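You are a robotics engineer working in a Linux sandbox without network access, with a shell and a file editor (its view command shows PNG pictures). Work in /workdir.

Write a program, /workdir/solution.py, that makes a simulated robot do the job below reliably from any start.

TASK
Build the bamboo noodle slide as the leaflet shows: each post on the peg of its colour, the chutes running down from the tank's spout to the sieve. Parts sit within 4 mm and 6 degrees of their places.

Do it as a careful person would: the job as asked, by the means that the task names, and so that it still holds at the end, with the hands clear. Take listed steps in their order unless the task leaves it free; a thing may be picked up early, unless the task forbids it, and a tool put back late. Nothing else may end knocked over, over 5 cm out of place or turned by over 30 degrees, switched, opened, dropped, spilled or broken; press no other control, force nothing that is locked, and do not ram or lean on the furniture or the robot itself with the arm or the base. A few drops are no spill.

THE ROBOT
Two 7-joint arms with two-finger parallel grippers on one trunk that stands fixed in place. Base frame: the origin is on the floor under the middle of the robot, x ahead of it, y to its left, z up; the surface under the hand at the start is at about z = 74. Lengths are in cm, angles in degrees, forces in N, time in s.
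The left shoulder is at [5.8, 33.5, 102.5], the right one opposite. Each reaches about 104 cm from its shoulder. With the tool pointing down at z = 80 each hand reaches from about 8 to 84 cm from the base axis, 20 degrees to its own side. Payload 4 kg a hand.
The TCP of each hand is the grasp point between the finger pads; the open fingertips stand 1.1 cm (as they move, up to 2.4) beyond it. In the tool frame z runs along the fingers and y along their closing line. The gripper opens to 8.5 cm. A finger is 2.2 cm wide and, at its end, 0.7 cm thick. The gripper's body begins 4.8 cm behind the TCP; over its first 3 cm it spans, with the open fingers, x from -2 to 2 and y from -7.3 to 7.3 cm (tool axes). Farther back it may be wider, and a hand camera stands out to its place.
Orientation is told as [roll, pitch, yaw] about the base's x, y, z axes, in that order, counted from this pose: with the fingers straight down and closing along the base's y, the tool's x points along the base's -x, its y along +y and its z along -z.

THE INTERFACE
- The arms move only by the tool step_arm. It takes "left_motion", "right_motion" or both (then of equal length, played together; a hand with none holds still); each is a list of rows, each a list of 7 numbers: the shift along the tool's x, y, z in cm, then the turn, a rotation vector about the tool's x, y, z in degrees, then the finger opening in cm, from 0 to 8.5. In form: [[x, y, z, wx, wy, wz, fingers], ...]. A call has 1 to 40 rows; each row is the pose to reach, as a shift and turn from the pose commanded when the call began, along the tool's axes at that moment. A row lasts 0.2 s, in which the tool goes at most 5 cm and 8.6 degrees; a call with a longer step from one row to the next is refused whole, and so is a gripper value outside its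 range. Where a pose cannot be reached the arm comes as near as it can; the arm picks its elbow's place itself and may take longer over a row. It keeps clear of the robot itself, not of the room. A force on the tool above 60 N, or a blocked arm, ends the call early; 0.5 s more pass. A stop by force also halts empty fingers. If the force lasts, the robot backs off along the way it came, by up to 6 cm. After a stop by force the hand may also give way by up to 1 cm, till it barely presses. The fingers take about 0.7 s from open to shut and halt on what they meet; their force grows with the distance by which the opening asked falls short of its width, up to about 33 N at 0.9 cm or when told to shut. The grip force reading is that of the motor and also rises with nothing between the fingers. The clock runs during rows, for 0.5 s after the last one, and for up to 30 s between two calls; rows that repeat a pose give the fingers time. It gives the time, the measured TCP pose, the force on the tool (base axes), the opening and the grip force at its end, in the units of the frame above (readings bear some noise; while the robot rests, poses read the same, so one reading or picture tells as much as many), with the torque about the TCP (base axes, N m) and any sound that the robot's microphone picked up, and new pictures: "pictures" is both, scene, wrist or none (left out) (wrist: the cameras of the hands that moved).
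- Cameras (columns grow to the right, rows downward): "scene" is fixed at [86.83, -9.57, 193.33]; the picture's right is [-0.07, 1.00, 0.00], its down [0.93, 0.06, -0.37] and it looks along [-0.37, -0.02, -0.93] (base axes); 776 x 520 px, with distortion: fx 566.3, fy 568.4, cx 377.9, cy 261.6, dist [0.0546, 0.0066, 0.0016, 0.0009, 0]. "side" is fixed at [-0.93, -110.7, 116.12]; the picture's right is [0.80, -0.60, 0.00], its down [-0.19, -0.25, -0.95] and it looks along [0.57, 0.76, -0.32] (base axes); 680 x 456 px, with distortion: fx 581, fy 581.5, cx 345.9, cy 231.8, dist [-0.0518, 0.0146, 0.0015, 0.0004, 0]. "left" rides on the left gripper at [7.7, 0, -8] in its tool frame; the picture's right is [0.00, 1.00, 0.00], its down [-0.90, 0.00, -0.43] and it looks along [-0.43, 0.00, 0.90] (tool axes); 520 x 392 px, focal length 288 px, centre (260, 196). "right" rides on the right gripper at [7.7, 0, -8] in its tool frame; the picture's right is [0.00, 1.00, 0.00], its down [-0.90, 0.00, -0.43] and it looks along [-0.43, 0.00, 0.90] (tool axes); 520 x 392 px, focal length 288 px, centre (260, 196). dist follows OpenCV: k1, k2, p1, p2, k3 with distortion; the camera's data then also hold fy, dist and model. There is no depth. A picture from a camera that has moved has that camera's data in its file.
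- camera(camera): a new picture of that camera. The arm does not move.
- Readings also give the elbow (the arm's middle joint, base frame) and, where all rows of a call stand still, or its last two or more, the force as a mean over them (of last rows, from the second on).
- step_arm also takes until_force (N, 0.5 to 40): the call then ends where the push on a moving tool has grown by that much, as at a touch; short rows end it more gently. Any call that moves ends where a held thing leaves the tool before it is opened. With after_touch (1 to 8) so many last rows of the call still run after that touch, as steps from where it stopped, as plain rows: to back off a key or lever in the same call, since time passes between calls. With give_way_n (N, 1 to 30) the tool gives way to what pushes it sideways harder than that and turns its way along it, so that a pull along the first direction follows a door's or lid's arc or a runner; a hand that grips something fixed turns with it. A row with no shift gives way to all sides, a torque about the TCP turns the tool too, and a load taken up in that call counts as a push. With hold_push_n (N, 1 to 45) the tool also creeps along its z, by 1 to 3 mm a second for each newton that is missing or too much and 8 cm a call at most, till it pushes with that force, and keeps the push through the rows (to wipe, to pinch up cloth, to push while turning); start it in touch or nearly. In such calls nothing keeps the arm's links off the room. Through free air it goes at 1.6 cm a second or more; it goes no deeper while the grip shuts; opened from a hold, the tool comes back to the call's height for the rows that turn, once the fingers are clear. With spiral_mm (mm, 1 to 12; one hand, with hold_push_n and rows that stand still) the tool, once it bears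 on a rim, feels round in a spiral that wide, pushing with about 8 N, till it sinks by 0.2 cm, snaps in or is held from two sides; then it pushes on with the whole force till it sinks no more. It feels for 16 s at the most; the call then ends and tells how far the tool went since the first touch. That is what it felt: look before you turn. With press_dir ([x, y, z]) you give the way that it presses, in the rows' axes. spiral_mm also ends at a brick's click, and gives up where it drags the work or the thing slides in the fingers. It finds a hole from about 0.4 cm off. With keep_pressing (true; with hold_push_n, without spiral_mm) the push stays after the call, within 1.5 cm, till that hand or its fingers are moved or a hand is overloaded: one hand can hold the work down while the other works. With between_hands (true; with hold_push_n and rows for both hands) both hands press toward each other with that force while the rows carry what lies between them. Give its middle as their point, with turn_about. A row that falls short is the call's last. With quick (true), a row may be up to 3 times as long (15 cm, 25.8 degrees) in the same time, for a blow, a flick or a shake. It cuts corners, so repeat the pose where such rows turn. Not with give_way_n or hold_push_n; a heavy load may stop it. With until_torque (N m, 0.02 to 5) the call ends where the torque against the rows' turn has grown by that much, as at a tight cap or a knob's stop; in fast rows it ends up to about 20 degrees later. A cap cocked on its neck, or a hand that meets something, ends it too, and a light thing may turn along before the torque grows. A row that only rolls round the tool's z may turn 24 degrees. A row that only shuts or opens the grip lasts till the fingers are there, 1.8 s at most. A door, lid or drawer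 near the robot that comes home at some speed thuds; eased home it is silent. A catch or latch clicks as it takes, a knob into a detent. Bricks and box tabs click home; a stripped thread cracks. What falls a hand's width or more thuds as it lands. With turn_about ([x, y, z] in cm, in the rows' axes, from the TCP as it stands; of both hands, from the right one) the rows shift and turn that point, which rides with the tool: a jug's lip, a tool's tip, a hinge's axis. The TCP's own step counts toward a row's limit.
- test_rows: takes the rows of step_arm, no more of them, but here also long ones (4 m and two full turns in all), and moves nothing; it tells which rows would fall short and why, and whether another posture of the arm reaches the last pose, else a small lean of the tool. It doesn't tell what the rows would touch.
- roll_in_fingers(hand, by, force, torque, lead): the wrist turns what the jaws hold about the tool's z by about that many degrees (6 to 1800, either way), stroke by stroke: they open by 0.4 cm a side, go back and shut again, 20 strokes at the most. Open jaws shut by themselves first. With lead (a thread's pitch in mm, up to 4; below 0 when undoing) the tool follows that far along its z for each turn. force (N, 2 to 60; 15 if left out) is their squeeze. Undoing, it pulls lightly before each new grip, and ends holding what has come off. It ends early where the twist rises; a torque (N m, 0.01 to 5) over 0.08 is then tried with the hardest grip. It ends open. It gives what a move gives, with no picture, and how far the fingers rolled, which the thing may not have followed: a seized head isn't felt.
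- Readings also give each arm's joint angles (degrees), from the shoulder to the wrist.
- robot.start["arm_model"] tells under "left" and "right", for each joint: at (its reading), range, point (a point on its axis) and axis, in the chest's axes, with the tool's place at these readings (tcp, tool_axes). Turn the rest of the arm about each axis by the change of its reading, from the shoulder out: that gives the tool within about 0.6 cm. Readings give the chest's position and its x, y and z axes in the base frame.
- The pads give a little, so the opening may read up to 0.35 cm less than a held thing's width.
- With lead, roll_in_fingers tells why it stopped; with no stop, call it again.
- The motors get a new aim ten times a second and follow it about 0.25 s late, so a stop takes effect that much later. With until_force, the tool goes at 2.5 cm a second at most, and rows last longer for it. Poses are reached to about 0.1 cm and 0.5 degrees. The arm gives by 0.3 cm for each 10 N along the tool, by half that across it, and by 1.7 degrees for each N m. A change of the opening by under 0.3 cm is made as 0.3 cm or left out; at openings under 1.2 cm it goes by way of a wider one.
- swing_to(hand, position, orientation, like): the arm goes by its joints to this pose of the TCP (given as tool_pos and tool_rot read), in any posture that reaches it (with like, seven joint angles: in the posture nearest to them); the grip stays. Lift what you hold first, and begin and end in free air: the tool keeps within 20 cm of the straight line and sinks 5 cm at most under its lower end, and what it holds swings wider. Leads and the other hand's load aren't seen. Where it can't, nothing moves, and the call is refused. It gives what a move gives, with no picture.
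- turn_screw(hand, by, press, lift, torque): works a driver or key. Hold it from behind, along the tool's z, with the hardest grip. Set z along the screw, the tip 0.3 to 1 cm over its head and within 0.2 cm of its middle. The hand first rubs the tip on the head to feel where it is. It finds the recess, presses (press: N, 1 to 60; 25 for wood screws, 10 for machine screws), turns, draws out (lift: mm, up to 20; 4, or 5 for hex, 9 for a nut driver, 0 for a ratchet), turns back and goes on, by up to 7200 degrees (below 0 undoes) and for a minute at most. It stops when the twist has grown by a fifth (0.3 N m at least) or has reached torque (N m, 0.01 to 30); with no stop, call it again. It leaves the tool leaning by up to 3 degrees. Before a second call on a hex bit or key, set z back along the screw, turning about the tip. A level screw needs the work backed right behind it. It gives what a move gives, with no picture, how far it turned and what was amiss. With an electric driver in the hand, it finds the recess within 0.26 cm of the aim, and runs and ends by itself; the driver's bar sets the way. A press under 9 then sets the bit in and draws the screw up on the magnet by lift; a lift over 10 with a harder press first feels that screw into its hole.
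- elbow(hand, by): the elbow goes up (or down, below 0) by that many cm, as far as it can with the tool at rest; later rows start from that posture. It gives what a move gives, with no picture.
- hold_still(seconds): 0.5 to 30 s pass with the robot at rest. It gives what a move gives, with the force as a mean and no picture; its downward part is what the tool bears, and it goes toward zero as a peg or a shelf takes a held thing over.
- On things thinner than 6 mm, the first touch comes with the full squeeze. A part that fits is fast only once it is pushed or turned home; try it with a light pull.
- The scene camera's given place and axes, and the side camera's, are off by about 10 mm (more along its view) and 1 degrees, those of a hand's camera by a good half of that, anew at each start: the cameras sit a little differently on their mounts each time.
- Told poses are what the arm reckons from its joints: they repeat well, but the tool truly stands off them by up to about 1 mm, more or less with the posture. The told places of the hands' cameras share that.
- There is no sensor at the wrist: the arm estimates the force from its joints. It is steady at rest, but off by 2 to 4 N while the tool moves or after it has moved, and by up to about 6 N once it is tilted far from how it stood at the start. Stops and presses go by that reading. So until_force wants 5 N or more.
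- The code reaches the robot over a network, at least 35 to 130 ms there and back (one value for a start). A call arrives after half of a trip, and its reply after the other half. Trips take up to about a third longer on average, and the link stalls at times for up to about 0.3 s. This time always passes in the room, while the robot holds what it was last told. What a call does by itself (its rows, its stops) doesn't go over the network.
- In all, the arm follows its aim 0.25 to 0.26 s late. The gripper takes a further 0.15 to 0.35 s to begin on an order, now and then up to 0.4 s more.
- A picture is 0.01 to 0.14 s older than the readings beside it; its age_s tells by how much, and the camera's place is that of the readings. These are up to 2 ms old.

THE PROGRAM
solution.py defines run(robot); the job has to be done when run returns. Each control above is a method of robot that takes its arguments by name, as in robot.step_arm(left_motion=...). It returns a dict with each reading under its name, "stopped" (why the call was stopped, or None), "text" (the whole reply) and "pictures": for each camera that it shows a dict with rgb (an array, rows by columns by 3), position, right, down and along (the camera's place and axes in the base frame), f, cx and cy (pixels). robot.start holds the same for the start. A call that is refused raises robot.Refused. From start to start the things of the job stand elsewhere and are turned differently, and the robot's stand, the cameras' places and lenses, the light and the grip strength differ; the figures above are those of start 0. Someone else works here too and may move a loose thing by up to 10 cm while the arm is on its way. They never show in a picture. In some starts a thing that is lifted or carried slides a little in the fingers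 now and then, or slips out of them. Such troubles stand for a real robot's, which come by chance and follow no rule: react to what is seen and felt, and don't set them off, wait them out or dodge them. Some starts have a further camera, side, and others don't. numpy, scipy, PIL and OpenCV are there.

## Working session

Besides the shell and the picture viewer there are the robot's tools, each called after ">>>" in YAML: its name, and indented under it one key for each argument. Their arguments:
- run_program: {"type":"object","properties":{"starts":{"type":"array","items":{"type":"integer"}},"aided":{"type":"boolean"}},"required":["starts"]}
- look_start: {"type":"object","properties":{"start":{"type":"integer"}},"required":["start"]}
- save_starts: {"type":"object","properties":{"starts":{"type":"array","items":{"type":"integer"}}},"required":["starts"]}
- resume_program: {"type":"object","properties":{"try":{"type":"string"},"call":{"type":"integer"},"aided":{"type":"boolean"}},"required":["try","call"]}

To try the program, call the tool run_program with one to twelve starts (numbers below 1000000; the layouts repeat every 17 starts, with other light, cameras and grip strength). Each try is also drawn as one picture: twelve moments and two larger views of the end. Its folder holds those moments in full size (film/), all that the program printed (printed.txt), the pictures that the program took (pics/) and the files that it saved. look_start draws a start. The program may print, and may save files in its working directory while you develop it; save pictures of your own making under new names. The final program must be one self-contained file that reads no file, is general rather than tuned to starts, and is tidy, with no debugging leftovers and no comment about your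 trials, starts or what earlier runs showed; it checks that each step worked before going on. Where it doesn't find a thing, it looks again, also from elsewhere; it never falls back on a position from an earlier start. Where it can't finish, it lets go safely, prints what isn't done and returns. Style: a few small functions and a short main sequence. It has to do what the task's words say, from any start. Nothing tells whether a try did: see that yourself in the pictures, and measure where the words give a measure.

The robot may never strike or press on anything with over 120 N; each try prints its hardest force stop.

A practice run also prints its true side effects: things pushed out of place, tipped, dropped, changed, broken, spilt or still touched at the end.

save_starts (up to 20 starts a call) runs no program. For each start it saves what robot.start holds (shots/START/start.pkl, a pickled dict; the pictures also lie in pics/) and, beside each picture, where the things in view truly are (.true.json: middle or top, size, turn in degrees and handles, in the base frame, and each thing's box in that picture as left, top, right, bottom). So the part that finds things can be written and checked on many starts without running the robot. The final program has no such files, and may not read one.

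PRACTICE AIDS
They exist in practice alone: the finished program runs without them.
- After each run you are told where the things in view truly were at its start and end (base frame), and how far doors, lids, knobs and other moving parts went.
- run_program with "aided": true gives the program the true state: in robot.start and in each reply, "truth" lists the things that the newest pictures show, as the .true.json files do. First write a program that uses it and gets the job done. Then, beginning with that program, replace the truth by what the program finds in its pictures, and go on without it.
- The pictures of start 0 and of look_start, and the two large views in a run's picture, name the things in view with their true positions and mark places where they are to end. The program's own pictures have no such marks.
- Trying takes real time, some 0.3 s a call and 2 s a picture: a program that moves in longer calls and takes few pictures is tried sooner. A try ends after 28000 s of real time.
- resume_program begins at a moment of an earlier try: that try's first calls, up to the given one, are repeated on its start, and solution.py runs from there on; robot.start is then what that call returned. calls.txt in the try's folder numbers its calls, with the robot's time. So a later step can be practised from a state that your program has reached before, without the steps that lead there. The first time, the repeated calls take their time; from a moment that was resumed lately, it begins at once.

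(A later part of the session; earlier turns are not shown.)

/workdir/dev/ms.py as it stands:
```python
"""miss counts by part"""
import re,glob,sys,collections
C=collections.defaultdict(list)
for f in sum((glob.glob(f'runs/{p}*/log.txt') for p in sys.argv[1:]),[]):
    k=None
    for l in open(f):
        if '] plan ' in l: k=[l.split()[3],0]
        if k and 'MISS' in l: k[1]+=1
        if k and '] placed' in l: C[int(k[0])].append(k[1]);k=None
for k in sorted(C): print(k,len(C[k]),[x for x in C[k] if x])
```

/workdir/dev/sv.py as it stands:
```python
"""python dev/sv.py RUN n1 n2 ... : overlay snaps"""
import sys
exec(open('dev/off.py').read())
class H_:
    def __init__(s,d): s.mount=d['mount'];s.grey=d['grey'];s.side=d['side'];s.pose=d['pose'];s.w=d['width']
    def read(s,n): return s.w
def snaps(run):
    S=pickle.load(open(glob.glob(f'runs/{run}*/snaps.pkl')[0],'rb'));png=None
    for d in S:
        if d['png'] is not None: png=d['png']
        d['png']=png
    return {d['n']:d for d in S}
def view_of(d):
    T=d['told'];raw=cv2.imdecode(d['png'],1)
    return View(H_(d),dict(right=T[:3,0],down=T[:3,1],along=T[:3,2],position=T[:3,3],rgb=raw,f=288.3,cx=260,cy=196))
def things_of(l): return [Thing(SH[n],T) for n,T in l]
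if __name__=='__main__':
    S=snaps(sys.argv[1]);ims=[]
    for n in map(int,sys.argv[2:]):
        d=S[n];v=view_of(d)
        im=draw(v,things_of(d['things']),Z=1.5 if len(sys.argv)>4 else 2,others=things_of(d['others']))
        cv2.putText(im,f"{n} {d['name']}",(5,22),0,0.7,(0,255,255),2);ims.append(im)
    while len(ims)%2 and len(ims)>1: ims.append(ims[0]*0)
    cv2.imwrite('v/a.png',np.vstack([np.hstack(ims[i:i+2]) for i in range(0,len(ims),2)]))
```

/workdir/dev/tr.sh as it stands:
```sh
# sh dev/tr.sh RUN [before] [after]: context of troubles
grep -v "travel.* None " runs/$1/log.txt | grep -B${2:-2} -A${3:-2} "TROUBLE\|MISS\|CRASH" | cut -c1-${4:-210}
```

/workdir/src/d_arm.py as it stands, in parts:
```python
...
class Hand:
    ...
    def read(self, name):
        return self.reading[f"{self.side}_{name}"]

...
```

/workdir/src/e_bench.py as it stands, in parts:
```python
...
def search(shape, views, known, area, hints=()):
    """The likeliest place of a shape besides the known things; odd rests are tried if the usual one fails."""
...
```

```bash
cd /workdir && cat src/d_arm.py; sh dev/tr.sh 030_start54 6 4 220
```

```text
# ---------------------------------------------------------------- arms

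SIDES = {"left": 1, "right": -1}
UPPER_ARM, FOREARM, WRIST_TO_TCP = 42.08, 31.44, 30.95
JOINT_LIMITS = np.array([175, 126, 175, 145, 175, 117, 175])
JOINT_SIGNS = {"left": np.array([-1, 1, 1, 1, 1, 1, 1]), "right": np.array([1, 1, -1, 1, -1, 1, -1])}
WIDE_OPEN = 8.5


class Trouble(Exception):
    """A step did not go as it should."""


def shoulder(side):
    return np.array([6, 33.5 * SIDES[side], 102.5])


def posture(side, poses):
    """For tool poses: the joint angles with the elbow up, the reach to spare, and the elbow's and wrist's places."""
    wrist = poses[:, :3, 3] - WRIST_TO_TCP * poses[:, :3, 2] - shoulder(side)
    span, n = norm(wrist, axis=1, keepdims=True), unit(wrist)
    along = np.minimum((UPPER_ARM ** 2 - FOREARM ** 2 + span ** 2) / (2 * span), UPPER_ARM - 0.01)
    elbow = along * n + np.sqrt(UPPER_ARM ** 2 - along ** 2) * unit(UP - n * n[:, 2:])
    u, f, hinge = unit(elbow), unit(wrist - elbow), unit(np.cross(UP, n))
    N = np.stack([np.cross(hinge, f), hinge, f], 1) @ poses[:, :3, :3]
    joints = [np.arctan2(n[:, 1], n[:, 0]), np.arcsin((np.cross(UP, u) * hinge).sum(1).clip(-1, 1)), 0 * n[:, 0],
              np.arccos((u * f).sum(1).clip(-1, 1)), np.arctan2(N[:, 1, 2], N[:, 0, 2]),
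              np.arccos(N[:, 2, 2].clip(-1, 1)), np.arctan2(-N[:, 2, 1], N[:, 2, 0])]
    return (np.degrees(joints).T * JOINT_SIGNS[side], UPPER_ARM + FOREARM - span[:, 0],
            elbow + shoulder(side), wrist + shoulder(side))


def slack(side, poses):
    """How far tool poses keep from the arm's limits, a straight wrist and the robot's body, roughly in degrees."""
    joints, spare, _, wrist = posture(side, np.reshape(poses, (-1, 4, 4)))
    to_limits = ((JOINT_LIMITS - np.abs(joints)) * (1, 1, 1, 1, 0.4, 1, 0.5)).min(1)
    to_body = np.hypot(wrist[:, 0] - 6, np.maximum(wrist[:, 1] * SIDES[side], 0)) - 15
    least = np.min([to_limits, 6 * spare, 2 * (joints[:, 5] - 12), 4 * to_body], axis=0)
    return least.reshape(np.shape(poses)[:-2])


def course_of(side, T, roll=None):
    """A tool pose as place, lean and yaw; the yaw is counted on past a full turn as the last joint's roll is."""
    lean = unit(np.cross(-UP, T[:3, 2])) * angle(-UP, T[:3, 2])
    yaw = heading(-(turn(*-lean) @ T)[:3, 0])
    joints, _, _, wrist = posture(side, T[None])
    rough = heading(wrist[0] - shoulder(side)) + 180 - SIDES[side] * (joints[0, 6] if roll is None else roll)
    return np.r_[T[:3, 3], lean[:2], yaw + 360 * np.round((rough - yaw) / 360)]


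def poses_of(courses):
    flat = np.reshape(courses, (-1, 6))
    turns = (Rotation.from_rotvec(flat[:, 3:] * (1, 1, 0), degrees=True)
             * Rotation.from_rotvec(flat[:, 3:] * (0, 0, 1), degrees=True))
    poses = np.tile(SAME, (len(flat), 1, 1))
    poses[:, :3, :3], poses[:, :3, 3] = turns.as_matrix(), flat[:, :3]
    return (poses @ FINGERS_DOWN).reshape(*np.shape(courses)[:-1], 4, 4)


def paced(courses, pace):
    """The poses of rows that follow courses at so many cm a row at the most, easing in and out."""
    gaps = np.diff(courses, axis=0)
    rows = np.r_[0, np.cumsum(np.maximum(norm(gaps[:, :3], axis=1) / pace, norm(gaps[:, 3:], axis=1) / 8) + 1e-6)]
    count = int(np.ceil(rows[-1])) + 2 if rows[-1] > 0.5 else 1
    speed = np.minimum(np.minimum(np.arange(count), np.arange(count)[::-1]) + 1, 3)
    at = rows[-1] * np.cumsum(speed) / speed.sum()
    return poses_of(np.transpose([np.interp(at, rows, column) for column in np.transpose(courses)]))


class Hand:
    """One arm: its last reading, its camera's true mounting and what it holds (in the tool's frame)."""

    def __init__(self, robot, side):
        self.robot, self.side, self.reading, self.opening = robot, side, robot.start, WIDE_OPEN
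        self.mount, self.grey, self.load, self.grip = SAME, np.ones(3), None, None

    def read(self, name):
        return self.reading[f"{self.side}_{name}"]

    @property
    def pose(self):
        turned = Rotation.from_euler("xyz", self.read("tool_rot"), degrees=True).as_matrix()
        return frame(turned, self.read("tool_pos")) @ FINGERS_DOWN

    @property
    def course(self):
        return course_of(self.side, self.pose, self.read("joint angles")[6])

    @property
    def carried(self):
        return Thing(self.load.shape, self.pose @ self.load.T)

    @property
    def holds(self):
        return max(self.grip.width - 0.6, 0.1) < self.read("gripper_width") < self.grip.width + 0.45

    @property
    def twisted(self):
        """Whether the shoulder has rolled over into a posture that leaves little room to move."""
        return abs(self.read("joint angles")[2]) > 80

    def play(self, poses, openings=None, **options):
        """Runs through the poses; tells why the arm stopped early, if it did."""
        openings = np.full(len(poses), self.opening) if openings is None else openings
        for first in range(0, len(poses), 40):
            steps = inv(self.pose) @ poses[first:first + 40]
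            rows = [[*step[:3, 3].tolist(), *turn_of(step).tolist(), float(opening)]
                    for step, opening in zip(steps, openings[first:])]
            self.reading = self.robot.step_arm(**{f"{self.side}_motion": rows}, **options)
            self.opening = rows[-1][-1]
            if self.reading["stopped"]:
                return self.reading["stopped"]
        return None

    def go(self, T, pace=2.0, **options):
        """Goes straight to a pose nearby."""
        start, end = self.course, course_of(self.side, T)
        end[5] += 360 * np.round((start[5] - end[5]) / 360)
        return self.play(paced([start, end], pace), **options)

    def set_fingers(self, opening):
        self.play([self.pose], [opening])

    def raise_elbow(self):
        """Brings the elbow back up if it has swung aside."""
        if norm(posture(self.side, self.pose[None])[2][0] - self.read("elbow")) > 11:
            self.reading = self.robot.elbow(hand=self.side, by=30)

    def untwist(self):
        """Swings the arm into its usual posture; the tool needs free air around it."""
        usual = posture(self.side, self.pose[None])[0][0]
        self.reading = self.robot.swing_to(hand=self.side, position=list(self.read("tool_pos")),
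                                           orientation=list(self.read("tool_rot")), like=usual.tolist())

    def look(self):
        return View(self, self.robot.camera(camera=self.side)["pictures"][self.side])
[148 374s] touch True 0.47 [ 0.2 -0.1  0.6] [ 0.04 -0.06  0.47 -0.33 -0.    0.08]
[149 376s] press 0.44 [-0.6 -1.5 11.6] [ 0.09 -0.01  0.44 -0.43 -0.18 -0.03]
[150 376s] load #39 0.42 [-0.18 -0.08 -0.59  2.56  0.49  0.33] 4.21 chute [ 40.02 -27.01  83.12] yaw 88.3 tilt 1.9 
[150 376s] legs [-0.35  0.12  1.05 -0.05  0.11  1.05]
[153 380s] load #40 0.41 [ 0.3  -0.11  0.64 -3.24 -4.07  3.49] 4.21 chute [ 40.04 -27.26  82.62] yaw 86.8 tilt 4.9 
[153 380s] legs [-0.34 -0.24  0.94  0.24 -0.28  0.16]
[153 380s] MISS (0, 0)
[156 387s] load #41 0.43 [ 0.08  0.02 -0.    0.2  -0.47  0.03] 4.21 chute [ 48.13 -27.05  85.43] yaw 90.1 tilt 0.5 
[156 387s] site #42 0.39 [-0.06  0.    0.   -0.    0.   -0.03] base [ 49.21 -23.48  75.71] yaw -90.1 tilt 0.0 
[156 387s] support #43 0.28 [ 0.01 -0.04  0.   -0.    0.   -0.  ] red post [ 40.1 -32.6  78.1] yaw -90.1 tilt 0.0 
[156 387s] support #44 0.42 [-0.03 -0.03 -0.    0.    0.    0.  ] red post [ 40.09 -21.57  78.1 ] yaw -90.1 tilt 0.0 
[158 394s] touch True 1.01 [ 0.2 -0.6 -0.6] [ 0.03  0.    1.01 -0.12 -0.07 -0.12]
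[158 394s] MISS (0, 0)
[161 399s] load #45 0.46 [ 0.4  -0.13 -0.34 -3.43  0.48  1.44] 4.21 chute [ 48.16 -26.56  85.63] yaw 90.0 tilt 3.8 
[161 399s] site #46 0.39 [ 0.03  0.01  0.   -0.   -0.   -0.08] base [ 49.24 -23.48  75.71] yaw -90.1 tilt 0.0 
[161 399s] support #47 0.26 [-0.   -0.03  0.   -0.    0.    0.  ] red post [ 40.12 -32.62  78.1 ] yaw -90.1 tilt 0.0 
[161 399s] support #48 0.4 [-0.02 -0.01 -0.    0.    0.   -0.  ] red post [ 40.11 -21.58  78.1 ] yaw -90.1 tilt 0.0 
[163 406s] touch True 1.05 [ 0.5 -0.2 -0.5] [-0.02 -0.03  1.05 -0.05 -0.04  0.14]
[163 406s] MISS (0.19, 90)
[166 411s] load #49 0.46 [-0.03 -0.01  0.   -0.26  0.52  0.08] 4.21 chute [ 48.15 -27.2   85.39] yaw 89.7 tilt 0.5 
[166 411s] site #50 0.39 [-0.03 -0.02 -0.   -0.   -0.   -0.02] base [ 49.21 -23.51  75.71] yaw -90.2 tilt 0.0 
[166 411s] support #51 0.27 [ 0.   -0.02  0.   -0.    0.    0.  ] red post [ 40.09 -32.66  78.1 ] yaw -90.2 tilt 0.0 
[166 411s] support #52 0.34 [ 0.  0. -0.  0.  0. -0.] red post [ 40.08 -21.6   78.1 ] yaw -90.2 tilt 0.0 
[168 417s] touch True 1.07 [ 0.7 -1.4  1.3] [ 0.05  0.02  1.07  0.05 -0.14  0.03]
[168 417s] MISS (0.19, 270)
[170 422s] travel right [ 48.45 -25.34  89.17] stopped in row 13 (right hand): the held thing left the tool; the commanded pose is now the measured one [-0.03  0.05 -0.17  0.09 -0.21 -0.07] [18.1 38.3 -8.5 88.1 24.1 74.6
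[170 422s] TROUBLE 8 the right hand was stopped on its way
[176 435s] search 0.29 chute [ 52.75 -29.53  77.37] yaw 80.5 tilt 79.9 
[204 499s] search 0.28 chute [ 52.71 -29.49  77.36] yaw 80.3 tilt 80.9 
[204 499s] plan 8 right 3.5 chute [ 52.75 -54.26  77.27] yaw 89.0 tilt 0.0 [ 52.78 -52.59  79.65   0.    -0.   268.96] [ 40.09 -25.53  84.45  -0.    -0.   270.04] False
[207 539s] measure #53 0.6 [-0.03  0.01 -0.   -0.    0.   -0.05] chute [ 52.72 -54.25  77.27] yaw 88.9 tilt 0.0 
--
[222 587s] grasp None 4.15 4.16 22.2 [-0.05 -0.08 -0.03 -0.5   0.01 -0.2 ]
[225 594s] load #61 0.58 [-0.08 -0.03 -0.02  2.81  0.27 -0.4 ] 4.12 chute [ 46.13 -26.88  89.1 ] yaw -179.9 tilt 2.5 
[225 594s] site #62 0.42 [-0.01  0.02 -0.   -0.    0.    0.22] base [ 49.22 -23.48  75.71] yaw -89.9 tilt 0.0 
[225 594s] support #63 0.39 [ 0.01  0.04 -0.    0.    0.    0.  ] yellow post [ 55.62 -33.98  80.  ] yaw -89.9 tilt 0.0 
[225 594s] support #64 0.39 [-0.01  0.07 -0.    0.    0.    0.  ] yellow post [ 44.61 -33.93  80.  ] yaw -89.9 tilt 0.0 
[227 600s] touch True 1.04 [-0.3  0.9 -0.3] [ 0.12  0.02  1.04 -0.09 -0.06  0.03]
[227 600s] MISS (0, 0)
[230 603s] load #65 0.61 [-0.01  0.02 -0.03  0.68 -0.77 -0.11] 4.12 chute [ 46.17 -40.83  89.38] yaw 179.9 tilt 1.0 
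[230 603s] site #66 0.36 [-0.01  0.02 -0.   -0.   -0.    0.06] base [ 49.2  -23.45  75.71] yaw -89.9 tilt 0.0 
[230 603s] support #67 0.38 [-0.    0.02 -0.   -0.    0.    0.  ] yellow post [ 55.61 -33.92  80.  ] yaw -89.9 tilt 0.0 
[230 603s] support #68 0.42 [-0.01 -0.02 -0.    0.   -0.    0.  ] yellow post [ 44.58 -33.94  80.  ] yaw -89.9 tilt 0.0 
--
[276 755s] grasp None 2.32 2.38 21.7 [-0.04  0.03 -0.03 -0.28  0.07 -0.27]
[279 760s] load #84 0.28 [-0.03  0.06 -0.02  0.3   0.14 -0.19] 2.32 white post [ 54.98 -11.28  87.89] yaw 165.1 tilt 0.5 
[279 760s] site #85 0.41 [ 0.01 -0.04 -0.    0.    0.    0.27] base [ 49.25 -23.53  75.71] yaw -90.0 tilt 0.0 
[281 766s] touch True 0.02 [-1.   0.3  1.5] [-0.   -0.02  0.02  0.06  0.01 -0.02]
[284 769s] placed #86 13 0.33 [ 0.01 -0.01 -0.    0.   -0.    0.  ] [ 0.01 -0.01 -0.  ] white post [ 54.89 -11.3   83.6 ] yaw -90.0 tilt 0.0 
[284 769s] STEP 14
[284 769s] TROUBLE 14 the chute cannot be reached
[290 794s] search 0.23 chute [ 52.73 -29.46  77.41] yaw 80.4 tilt 80.8 
[317 854s] search 0.24 chute [ 52.73 -29.51  77.35] yaw 80.2 tilt 80.5 
[317 854s] TROUBLE 14 the chute cannot be reached
[325 907s] search 0.3 chute [ 52.76 -29.49  77.37] yaw 80.6 tilt 79.5 
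[353 970s] search 0.22 chute [ 52.73 -29.5   77.35] yaw 80.4 tilt 80.4 
[353 970s] TROUBLE 14 the chute cannot be reached
[360 1018s] search 0.23 chute [ 52.78 -29.54  77.3 ] yaw 80.4 tilt 80.2 
[388 1083s] search 0.24 chute [ 52.72 -29.49  77.36] yaw 80.4 tilt 81.0 
[388 1083s] TROUBLE 14 the chute cannot be reached
[395 1129s] search 0.22 chute [ 52.75 -29.5   77.42] yaw 80.5 tilt 80.5 
[422 1188s] search 0.25 chute [ 52.72 -29.55  77.36] yaw 80.5 tilt 80.9 
[422 1188s] TROUBLE 14 the chute cannot be reached
[429 1240s] search 0.28 chute [ 52.75 -29.49  77.38] yaw 80.7 tilt 80.7 
[456 1299s] search 0.24 chute [ 52.71 -29.51  77.39] yaw 80.2 tilt 80.7 
[456 1299s] TROUBLE 14 the chute cannot be reached
[464 1352s] search 0.23 chute [ 52.72 -29.45  77.41] yaw 80.4 tilt 80.9 
[491 1414s] search 0.25 chute [ 52.73 -29.5   77.35] yaw 80.3 tilt 80.6 
[491 1414s] TROUBLE 14 the chute cannot be reached
[499 1465s] search 0.25 chute [ 52.75 -29.52  77.36] yaw 80.2 tilt 80.5 
[526 1527s] search 0.25 chute [ 52.73 -29.5   77.36] yaw 80.3 tilt 80.3 
[526 1527s] TROUBLE 14 the chute cannot be reached
[533 1572s] search 0.21 chute [ 52.76 -29.47  77.43] yaw 80.4 tilt 80.2 
[560 1633s] search 0.24 chute [ 52.71 -29.52  77.35] yaw 80.2 tilt 81.0 
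[560 1633s] TROUBLE 14 the chute cannot be reached
[568 1688s] search 0.26 chute [ 52.75 -29.53  77.34] yaw 80.5 tilt 80.5 
[597 1755s] search 0.25 chute [ 52.73 -29.5   77.34] yaw 80.3 tilt 80.9 
[597 1755s] TROUBLE 14 the chute cannot be reached
[605 1802s] search 0.24 chute [ 52.74 -29.49  77.42] yaw 80.5 tilt 80.3 
[632 1860s] search 0.26 chute [ 52.74 -29.49  77.35] yaw 80.2 tilt 80.3 
[632 1860s] TROUBLE 14 the chute cannot be reached
[639 1908s] search 0.26 chute [ 52.78 -29.5   77.45] yaw 80.4 tilt 79.9 
[666 1970s] search 0.24 chute [ 52.73 -29.49  77.35] yaw 80.4 tilt 81.0 
[666 1970s] TROUBLE 14 the chute cannot be reached
[667 2000s] cpu 638.009354236
```

```bash
cd /workdir && grep -n "" runs/030_start54/log.txt | sed -n '/STEP 8/,/TROUBLE 8/p' | cut -c1-230 | head -30; python dev/ms.py 030; python dev/ms.py 029; cat dev/t17.py dev/t29.py dev/rp.py
```

```text
132:[137 342s] STEP 8
133:[137 342s] plan 8 right 2.9 chute [ 45.93 -54.13  77.27] yaw 88.9 tilt 0.0 [ 45.96 -52.46  79.65  -0.     0.   268.9 ] [ 40.   -25.5   84.45  -0.    -0.   270.05] False
134:[138 350s] travel left [ 42.  62. 108.] None [ 0.21  0.05 -0.28 -0.1  -0.1   0.  ] [ -2.7  27.6  61.   75.9 -23.8  89.9  60.7]
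135:[140 357s] travel right [ 45.96 -52.46  84.15] None [-0.11  0.05 -0.05  0.4   0.19  0.1 ] [-32.   33.2  -8.9 103.5   7.5  43.6 108. ]
136:[141 357s] measure #34 0.6 [ 0.02  0.02  0.    0.   -0.    0.03] chute [ 45.94 -54.12  77.27] yaw 88.9 tilt 0.0 
137:[143 362s] grasp None 4.15 4.16 21.7 [ 0.    0.03 -0.    0.   -0.    0.13]
138:[145 368s] travel right [ 33.07 -29.53  87.85] None [ 0.08  0.   -0.05 -0.2   0.3   0.02] [ -6.6  11.6 -15.5 131.3   4.8  37.3  77.5]
139:[146 368s] load #35 0.39 [-0.17  0.1   1.64 -3.85 27.07 -0.64] 4.21 chute [ 33.31 -30.07  83.4 ] yaw 91.9 tilt 27.6 
140:[146 368s] site #36 0.35 [ 0.15  0.05 -0.   -0.    0.   -0.14] base [ 49.27 -23.47  75.71] yaw -90.0 tilt 0.0 
141:[146 368s] support #37 0.37 [ 0.01  0.02 -0.   -0.   -0.    0.  ] red post [ 40.15 -32.56  78.1 ] yaw -90.0 tilt 0.0 
142:[146 368s] support #38 0.36 [ 0.02 -0.02 -0.   -0.   -0.    0.  ] red post [ 40.18 -21.54  78.1 ] yaw -90.0 tilt 0.0 
143:[147 372s] travel right [ 40.18 -24.58  88.03] None [ 0.04 -0.01  0.05 -0.17 -0.27 -0.04] [ 28.   30.9  -4.9 106.6  25.1  64.   41.2]
144:[148 374s] touch True 0.47 [ 0.2 -0.1  0.6] [ 0.04 -0.06  0.47 -0.33 -0.    0.08]
145:[149 376s] press 0.44 [-0.6 -1.5 11.6] [ 0.09 -0.01  0.44 -0.43 -0.18 -0.03]
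146:[150 376s] load #39 0.42 [-0.18 -0.08 -0.59  2.56  0.49  0.33] 4.21 chute [ 40.02 -27.01  83.12] yaw 88.3 tilt 1.9 
147:[150 376s] legs [-0.35  0.12  1.05 -0.05  0.11  1.05]
148:[153 380s] load #40 0.41 [ 0.3  -0.11  0.64 -3.24 -4.07  3.49] 4.21 chute [ 40.04 -27.26  82.62] yaw 86.8 tilt 4.9 
149:[153 380s] legs [-0.34 -0.24  0.94  0.24 -0.28  0.16]
150:[153 380s] MISS (0, 0)
151:[155 387s] travel right [ 48.42 -24.71  89.32] None [ 0.02 -0.    0.01 -0.42 -0.32 -0.31] [20.4 35.9 -6.1 91.5 23.5 69.9 55.7]
152:[156 387s] load #41 0.43 [ 0.08  0.02 -0.    0.2  -0.47  0.03] 4.21 chute [ 48.13 -27.05  85.43] yaw 90.1 tilt 0.5 
153:[156 387s] site #42 0.39 [-0.06  0.    0.   -0.    0.   -0.03] base [ 49.21 -23.48  75.71] yaw -90.1 tilt 0.0 
154:[156 387s] support #43 0.28 [ 0.01 -0.04  0.   -0.    0.   -0.  ] red post [ 40.1 -32.6  78.1] yaw -90.1 tilt 0.0 
155:[156 387s] support #44 0.42 [-0.03 -0.03 -0.    0.    0.    0.  ] red post [ 40.09 -21.57  78.1 ] yaw -90.1 tilt 0.0 
156:[157 392s] travel right [ 40.33 -24.82  88.15] None [ 0.05  0.03  0.07  0.31  0.18 -0.02] [ 23.7  29.4  -7.4 107.4  24.1  62.1  47.3]
157:[158 394s] touch True 1.01 [ 0.2 -0.6 -0.6] [ 0.03  0.    1.01 -0.12 -0.07 -0.12]
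158:[158 394s] MISS (0, 0)
159:[160 399s] travel right [ 48.33 -24.82  89.35] None [ 0.06 -0.06 -0.03  0.02  0.07  0.02] [19.9 35.4 -7.  92.3 24.2 69.3 54.8]
160:[161 399s] load #45 0.46 [ 0.4  -0.13 -0.34 -3.43  0.48  1.44] 4.21 chute [ 48.16 -26.56  85.63] yaw 90.0 tilt 3.8 
161:[161 399s] site #46 0.39 [ 0.03  0.01  0.   -0.   -0.   -0.08] base [ 49.24 -23.48  75.71] yaw -90.1 tilt 0.0 
0 13 []
1 12 []
2 12 []
3 12 []
4 12 []
5 12 [1, 1]
6 12 []
7 12 []
8 12 [3, 1, 3]
9 12 [1]
10 12 []
11 11 []
12 11 []
13 11 [1]
14 11 [1]
15 11 []
16 11 []
17 11 []
0 8 []
1 8 []
2 8 []
3 8 []
4 8 []
5 8 [2, 1]
6 8 []
7 8 []
8 10 [3, 3]
9 8 [3]
10 8 []
11 8 []
12 8 []
13 8 []
14 8 []
15 8 []
16 8 []
17 8 [1]
"""offline: random drops of each shape in the state before its step; can it be planned?"""
exec(open('dev/t14.py').read().split("if __name__")[0])
rng=np.random.default_rng(int(sys.argv[1]));runs=['015_start1','015_start5','017_start6','017_start7','017_start8','017_start9','019_start10','019_start11','019_start13']
steps=list(map(int,sys.argv[3:])) or range(18)
for n in range(int(sys.argv[2])):
    run=rng.choice(runs);idx=int(rng.choice(steps));b=bench_of(run,idx);st=STEPS[idx]
    old=[t for t in b.loose if t.shape is st.shape];
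    if len(old)>1:
        for t in old[1:]: b.remove(t)
    th=old[0];b.remove(th);room=b.room();r=int(rng.integers(len(st.shape.rests)))
    if st.shape in(TUB,SIEVE): r=0
    while 1:
        p=th.centre+(b.goal(st)[:3,3]-th.centre)*rng.uniform(0,.9)+rng.normal(0,4,3)
        t=Thing(st.shape,shift(p[0],p[1],TABLE_TOP)@turn(z=rng.uniform(0,360))@st.shape.rests[r])
        g=ground(t.skin,room.things,0);t.T=shift(z=g.max()-TABLE_TOP)@t.T
        if np.ptp(g)<1 and room.tree.query(t.skin)[0].min()>.25 and t.skin[:,0].min()>b.area[0,0] and np.mean(g==g.max())>.7: break
    b.loose.append(t);out=chain(b,idx,False)
    bad=out[-1].startswith('FAIL') or len(out)==5
    print('BAD' if bad else 'ok',run[4:],idx,r,desc(t),*out,flush=True)
    if bad: pickle.dump((run,idx,t.T),open(f'/tmp/bad_{sys.argv[1]}_{n}.pkl','wb'))
exec(open('dev/t14.py').read().split("if __name__")[0])
run,idx,T=pickle.load(open(sys.argv[1],'rb'));b=bench_of(run,idx);sh=STEPS[idx].shape
b.loose=[t for t in b.loose if t.shape is not sh];th=Thing(sh,T);b.loose.append(th);room=b.room(th)
print(desc(b.base),[desc(f) for f in b.fixtures])
for g in usable_grips(sh):
    for s in sh.spins:
        P=T@s@g.T
        if P[2,2]<-0.3:
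            for side in SIDES:
                st=strain(side,P[None])[0]
                if st<np.inf or side=='right': print(side,g.T[:3,3],g.width,round(g.opening,1),course_of(side,P),round(st,1),np.round(room.gaps(side,P,gripper_boxes(g.width,g.opening)),2),room.crowding(side,P,g))
for rest in sh.rests:
    sp=free_spots(sh,rest,b.room(),b.area,th.centre);print(len(sp),[ (s[:2,3].round(0).tolist()) for s in sp[:200:20]], plan_detour(b,th,rest,b.goal(STEPS[idx]),room)[0].cost,plan_detour(b,th,rest,None,room)[0].cost)
"""replay helpers: survey views of a run"""
import json
exec(open('dev/sv.py').read().split("if __name__")[0])
def survey_of(run):
    St=pickle.load(open(f'runs/{run}/states.pkl','rb'))[0]
    S=snaps(run);d=S[1];off=inv(d['told'])@d['pose']
    V=[]
    for f in sorted(glob.glob(f'runs/{run}/pics/[0-9]*_*.json')):
        if '/000_' in f or 'true' in f: continue
        j=json.load(open(f));side=f.split('_')[-1][:-5]
        if side not in SIDES: continue
        mount,grey,_=St['hands'][['right','left'].index(side)]
        T=frame(np.c_[j['right'],j['down'],j['along']],j['position'])
        raw=cv2.imread(f[:-4]+'png')[:,:,::-1].copy()
        h=H_(dict(mount=mount,grey=grey,side=side,pose=T@off,width=8.5))
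        V.append(View(h,dict(right=T[:3,0],down=T[:3,1],along=T[:3,2],position=T[:3,3],rgb=raw,f=288.3,cx=260,cy=196)))
        if len(V)==17: break
    un=lambda d:Thing(SH[d[0]],d[1])
    return V,un(St['base']),[un(x) for x in St['fixtures']],[un(x) for x in St['loose']],St['area']
```

```bash
cd /workdir && python dev/sv.py 030_start54 35 39 40 41 45 49
```

```text
(no output)
```

View /workdir/v/a.png

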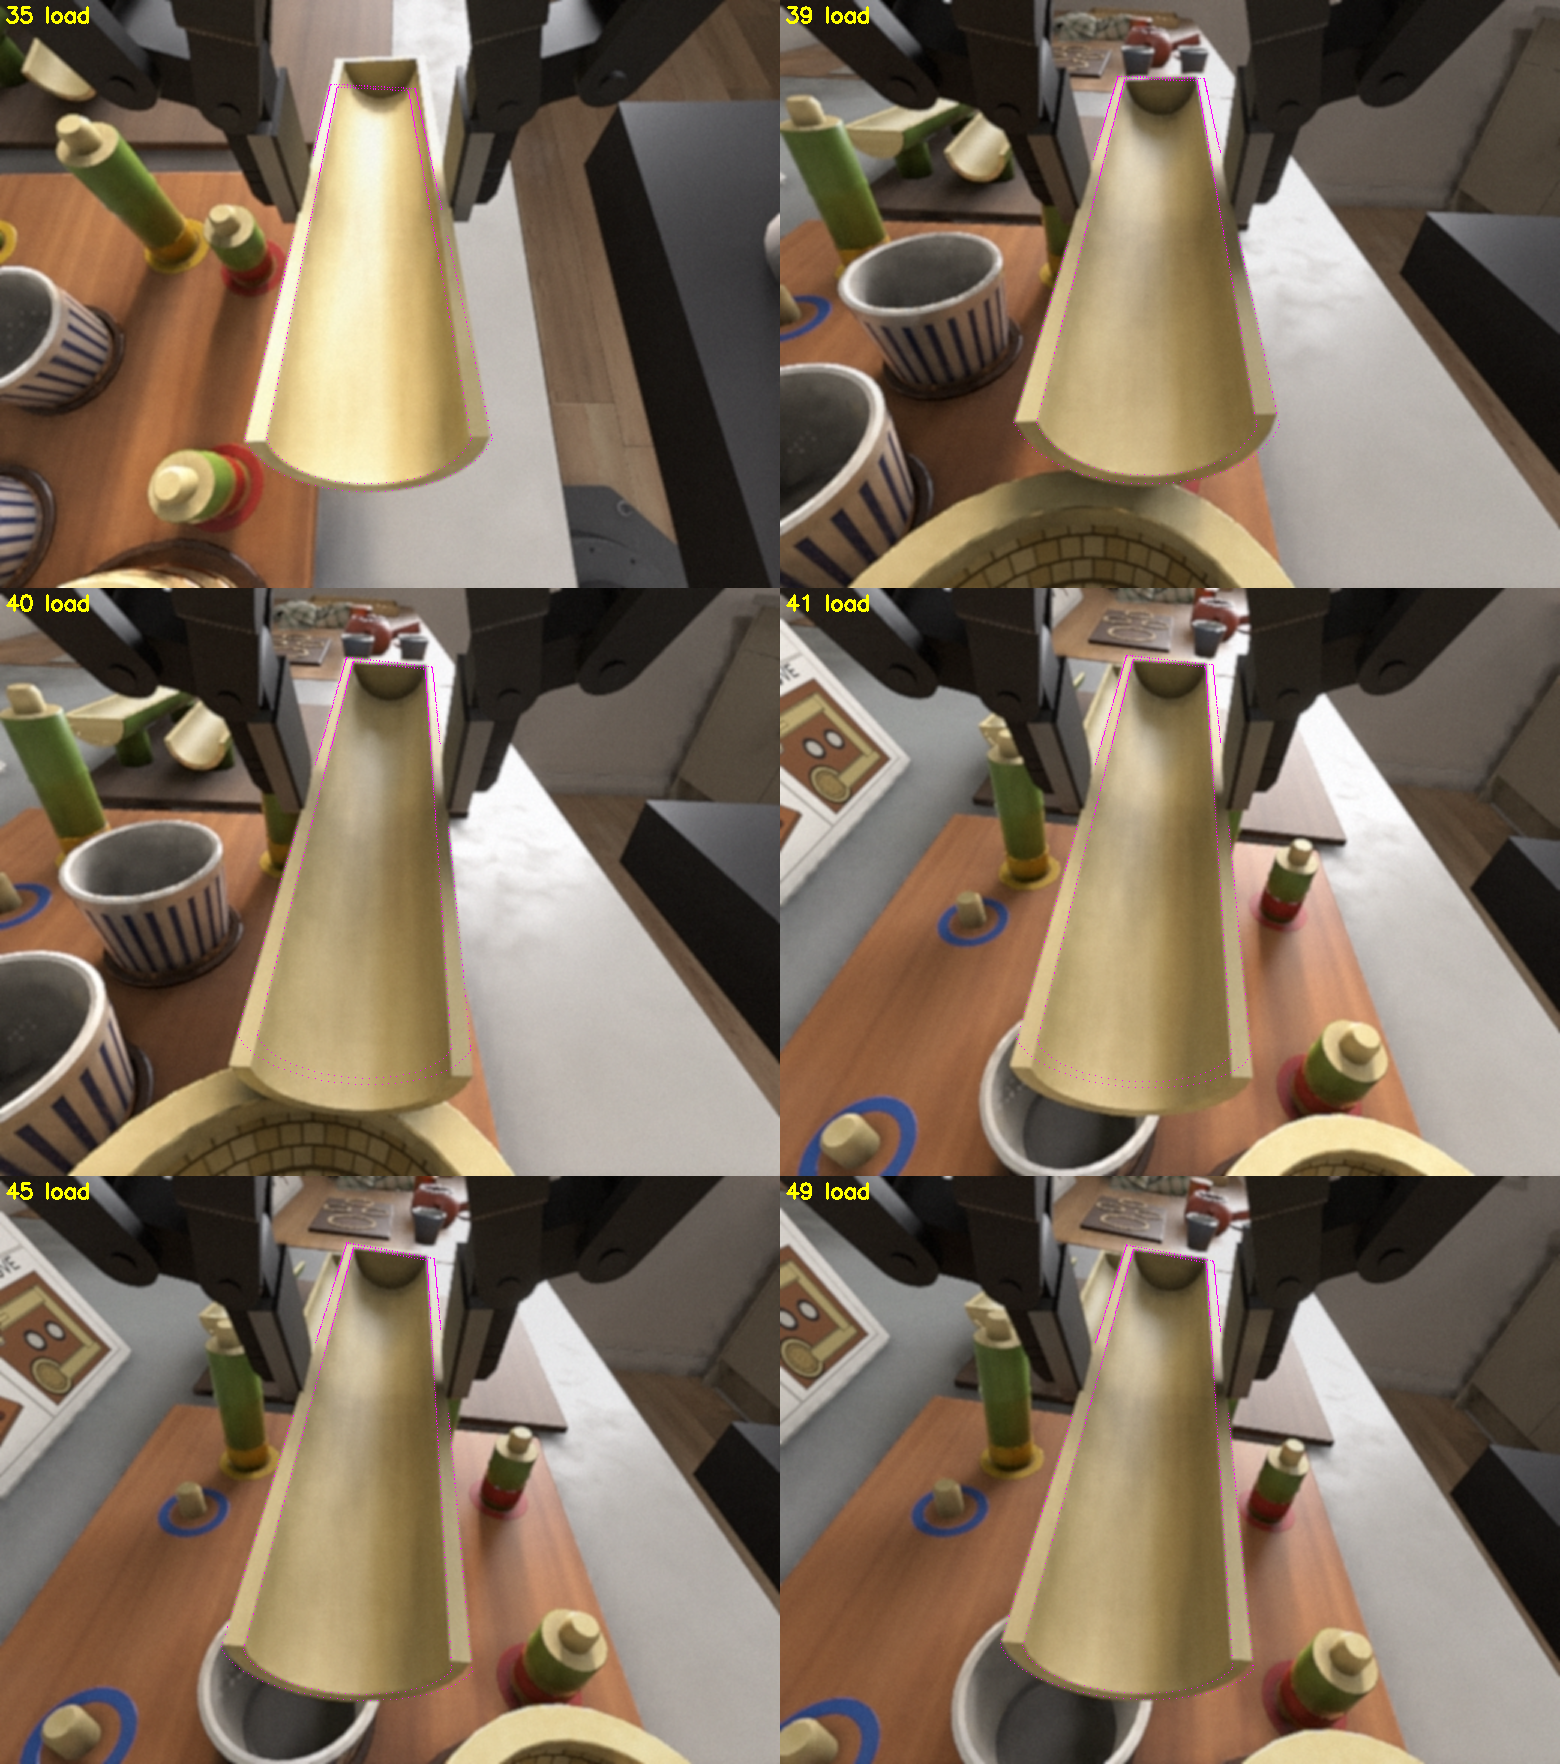

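```bash
cd /workdir && cat > dev/t40.py <<'E'
"""per carry: size of the in-hand correction at first measure, and misses"""
import glob,re,sys,numpy as np
rows=[]
for f in sorted(glob.glob('runs/0[23]*_start*/log.txt')):
    if f<'runs/'+sys.argv[1]: continue
    L=open(f).read().splitlines();cur=None
    for l in L:
        if ' plan ' in l:
            if cur: rows.append(cur)
            cur=dict(run=f.split('/')[1],step=int(l.split(' plan ')[1].split()[0]),loads=[],miss=0,end='',detour=l.endswith('True'))
        elif cur is None: continue
        elif ' load #' in l:
            v=np.array(re.search(r'\[([^\]]*)\]',l.split(' load #')[1]).group(1).split(),float);cur['loads'].append(v)
        elif 'MISS' in l: cur['miss']+=1
        elif 'TROUBLE' in l: cur['end']+=l.split('TROUBLE')[1][:50]
    if cur: rows.append(cur)
print(len(rows))
for r in rows:
    if not r['loads']: continue
    big=max(abs(v[4]) for v in r['loads']);sl=max(np.linalg.norm(v[:3]) for v in r['loads'])
    if big>6 or sl>.6 or r['miss']: print(r['run'],r['step'],'D' if r['detour'] else ' ',np.round(r['loads'][0],2).tolist(),'max',round(big,1),round(sl,2),'miss',r['miss'],r['end'])
E
python dev/t40.py 026
```

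```text
646
026_start28 8   [-0.05, -0.08, -0.06, 0.45, 0.07, -0.1] max 0.1 0.11 miss 3 
026_start29 9   [-0.09, -0.12, 0.01, 0.99, 1.95, -0.28] max 3.1 0.15 miss 3 
026_start30 1   [-0.06, 0.14, 1.03, 2.67, 0.43, -0.05] max 0.4 1.04 miss 0 
026_start30 4   [-0.04, -0.12, 0.01, -0.59, 0.33, 0.01] max 0.3 0.13 miss 1 
026_start30 14   [0.0, -0.04, -0.04, 0.24, 0.22, 0.04] max 0.5 0.12 miss 1 
026_start31 8   [0.02, -0.02, 0.05, 0.56, 0.15, 0.23] max 0.4 0.07 miss 5 
026_start32 4   [-0.16, 0.07, -0.13, 0.04, 0.71, 0.0] max 0.7 0.22 miss 1 
026_start32 8   [0.08, 0.11, 0.03, -1.73, 1.0, -0.21] max 3.1 0.15 miss 3 
026_start32 11   [-1.41, -0.01, 0.48, 1.1, -26.01, -0.09] max 26.0 1.49 miss 1 
026_start32 9 D [-0.11, -0.24, 0.01, -2.36, 8.63, -2.17] max 8.6 0.26 miss 0 
026_start32 9   [0.03, -0.04, -0.05, 0.13, -0.24, 0.06] max 1.9 0.14 miss 1 
026_start32 17   [0.3, -0.03, 0.86, 0.06, -15.83, 0.52] max 15.8 0.91 miss 1  17 the spout cannot be placed in this grip
026_start33 8   [-0.04, -0.03, -0.06, -0.12, 0.13, 0.07] max 1.3 0.08 miss 3 
027_start33 17   [0.12, -0.01, 0.05, -0.02, 0.66, -0.22] max 0.7 0.13 miss 1 
027_start36 14   [-0.07, 0.05, -0.01, -0.27, 0.26, -0.18] max 4.2 0.15 miss 3 
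027_start36 17   [-0.06, 0.01, -0.04, 0.03, 0.33, 0.26] max 0.4 0.07 miss 8  17 the spout does not go home
027_start36 17   [-0.11, 0.0, -0.07, -0.0, -0.8, -0.19] max 0.8 0.13 miss 8  17 the spout does not go home
027_start36 17   [-0.1, 0.04, -0.04, -0.01, 0.16, -0.04] max 0.2 0.11 miss 8  17 the spout does not go home
027_start36 17   [-0.17, 0.05, -0.06, -0.05, 0.95, -0.28] max 1.0 0.19 miss 8  17 the spout does not go home
027_start36 17   [-0.12, -0.05, -0.05, 0.01, -0.26, -0.37] max 0.3 0.14 miss 8  17 the spout does not go home
027_start36 17   [-0.11, 0.09, -0.01, -0.02, 0.56, -0.29] max 0.6 0.14 miss 8  17 the spout does not go home
027_start36 17   [-0.18, -0.06, -0.1, 0.01, -0.76, -0.44] max 0.8 0.21 miss 8  17 the spout does not go home
027_start36 17   [-0.11, 0.09, -0.09, -0.03, -0.94, -0.19] max 0.9 0.17 miss 8  17 the spout does not go home
027_start36 17   [-0.03, 0.07, -0.03, -0.02, -0.45, -0.21] max 0.4 0.08 miss 8  17 the spout does not go home
027_start36 17   [-0.04, 0.02, -0.01, -0.01, -0.08, -0.29] max 0.2 0.05 miss 4 
027_start37 9   [0.02, 0.17, -0.06, 1.53, -0.44, -0.11] max 2.9 0.18 miss 2 
027_start37 14   [-0.07, -0.02, -0.12, 1.59, -0.38, 0.09] max 3.2 0.16 miss 1 
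029_start36 9   [-0.1, 0.16, 0.01, 0.52, 0.27, -0.16] max 2.1 0.19 miss 3 
029_start39 17   [-0.1, -0.09, -0.07, 0.02, -1.0, -0.21] max 1.0 0.15 miss 1 
029_start40 5   [-0.02, 0.08, -0.08, 0.09, 0.45, -0.0] max 0.4 0.11 miss 1 
029_start40 8   [-0.09, -0.02, 0.05, 0.04, 1.65, -0.1] max 4.4 0.1 miss 3 
029_start42 5   [0.12, 0.12, -0.09, 0.04, 0.62, 0.03] max 0.8 0.19 miss 2 
029_start43 8   [-0.14, 0.06, 0.07, -0.32, -0.08, 0.13] max 0.2 0.17 miss 3 
029_start44 11   [0.17, -0.23, 0.73, 0.94, -2.83, 0.17] max 2.8 0.78 miss 0 
030_start45 8   [-0.03, 0.19, 0.01, -0.24, 0.01, 0.4] max 4.1 0.49 miss 3 
030_start46 5   [-0.07, 0.13, 0.02, -0.47, 0.2, 0.59] max 0.2 0.15 miss 1 
030_start48 5   [-0.05, 0.06, -0.0, 0.2, 0.23, -0.0] max 0.2 0.08 miss 1 
030_start50 13   [-0.26, -0.08, 1.84, -5.14, -21.2, 0.65] max 29.4 1.86 miss 1 
030_start50 14   [-0.01, 0.02, 0.05, -0.43, 1.3, 0.28] max 4.0 0.2 miss 1 
030_start51 8   [0.01, -0.02, 0.01, -0.04, 0.87, -0.09] max 0.9 0.07 miss 1 
030_start54 8   [-0.17, 0.1, 1.64, -3.85, 27.07, -0.64] max 27.1 1.65 miss 4  8 the right hand was stopped on its way
030_start54 9   [-0.08, -0.03, -0.02, 2.81, 0.27, -0.4] max 0.8 0.09 miss 1 
030_start56 8   [0.04, 0.02, 0.01, -0.17, 0.22, -0.0] max 2.2 0.05 miss 3 
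030_start56 15   [-0.63, 0.0, 2.33, 0.87, 0.23, -1.43] max 0.2 2.41 miss 0 
```

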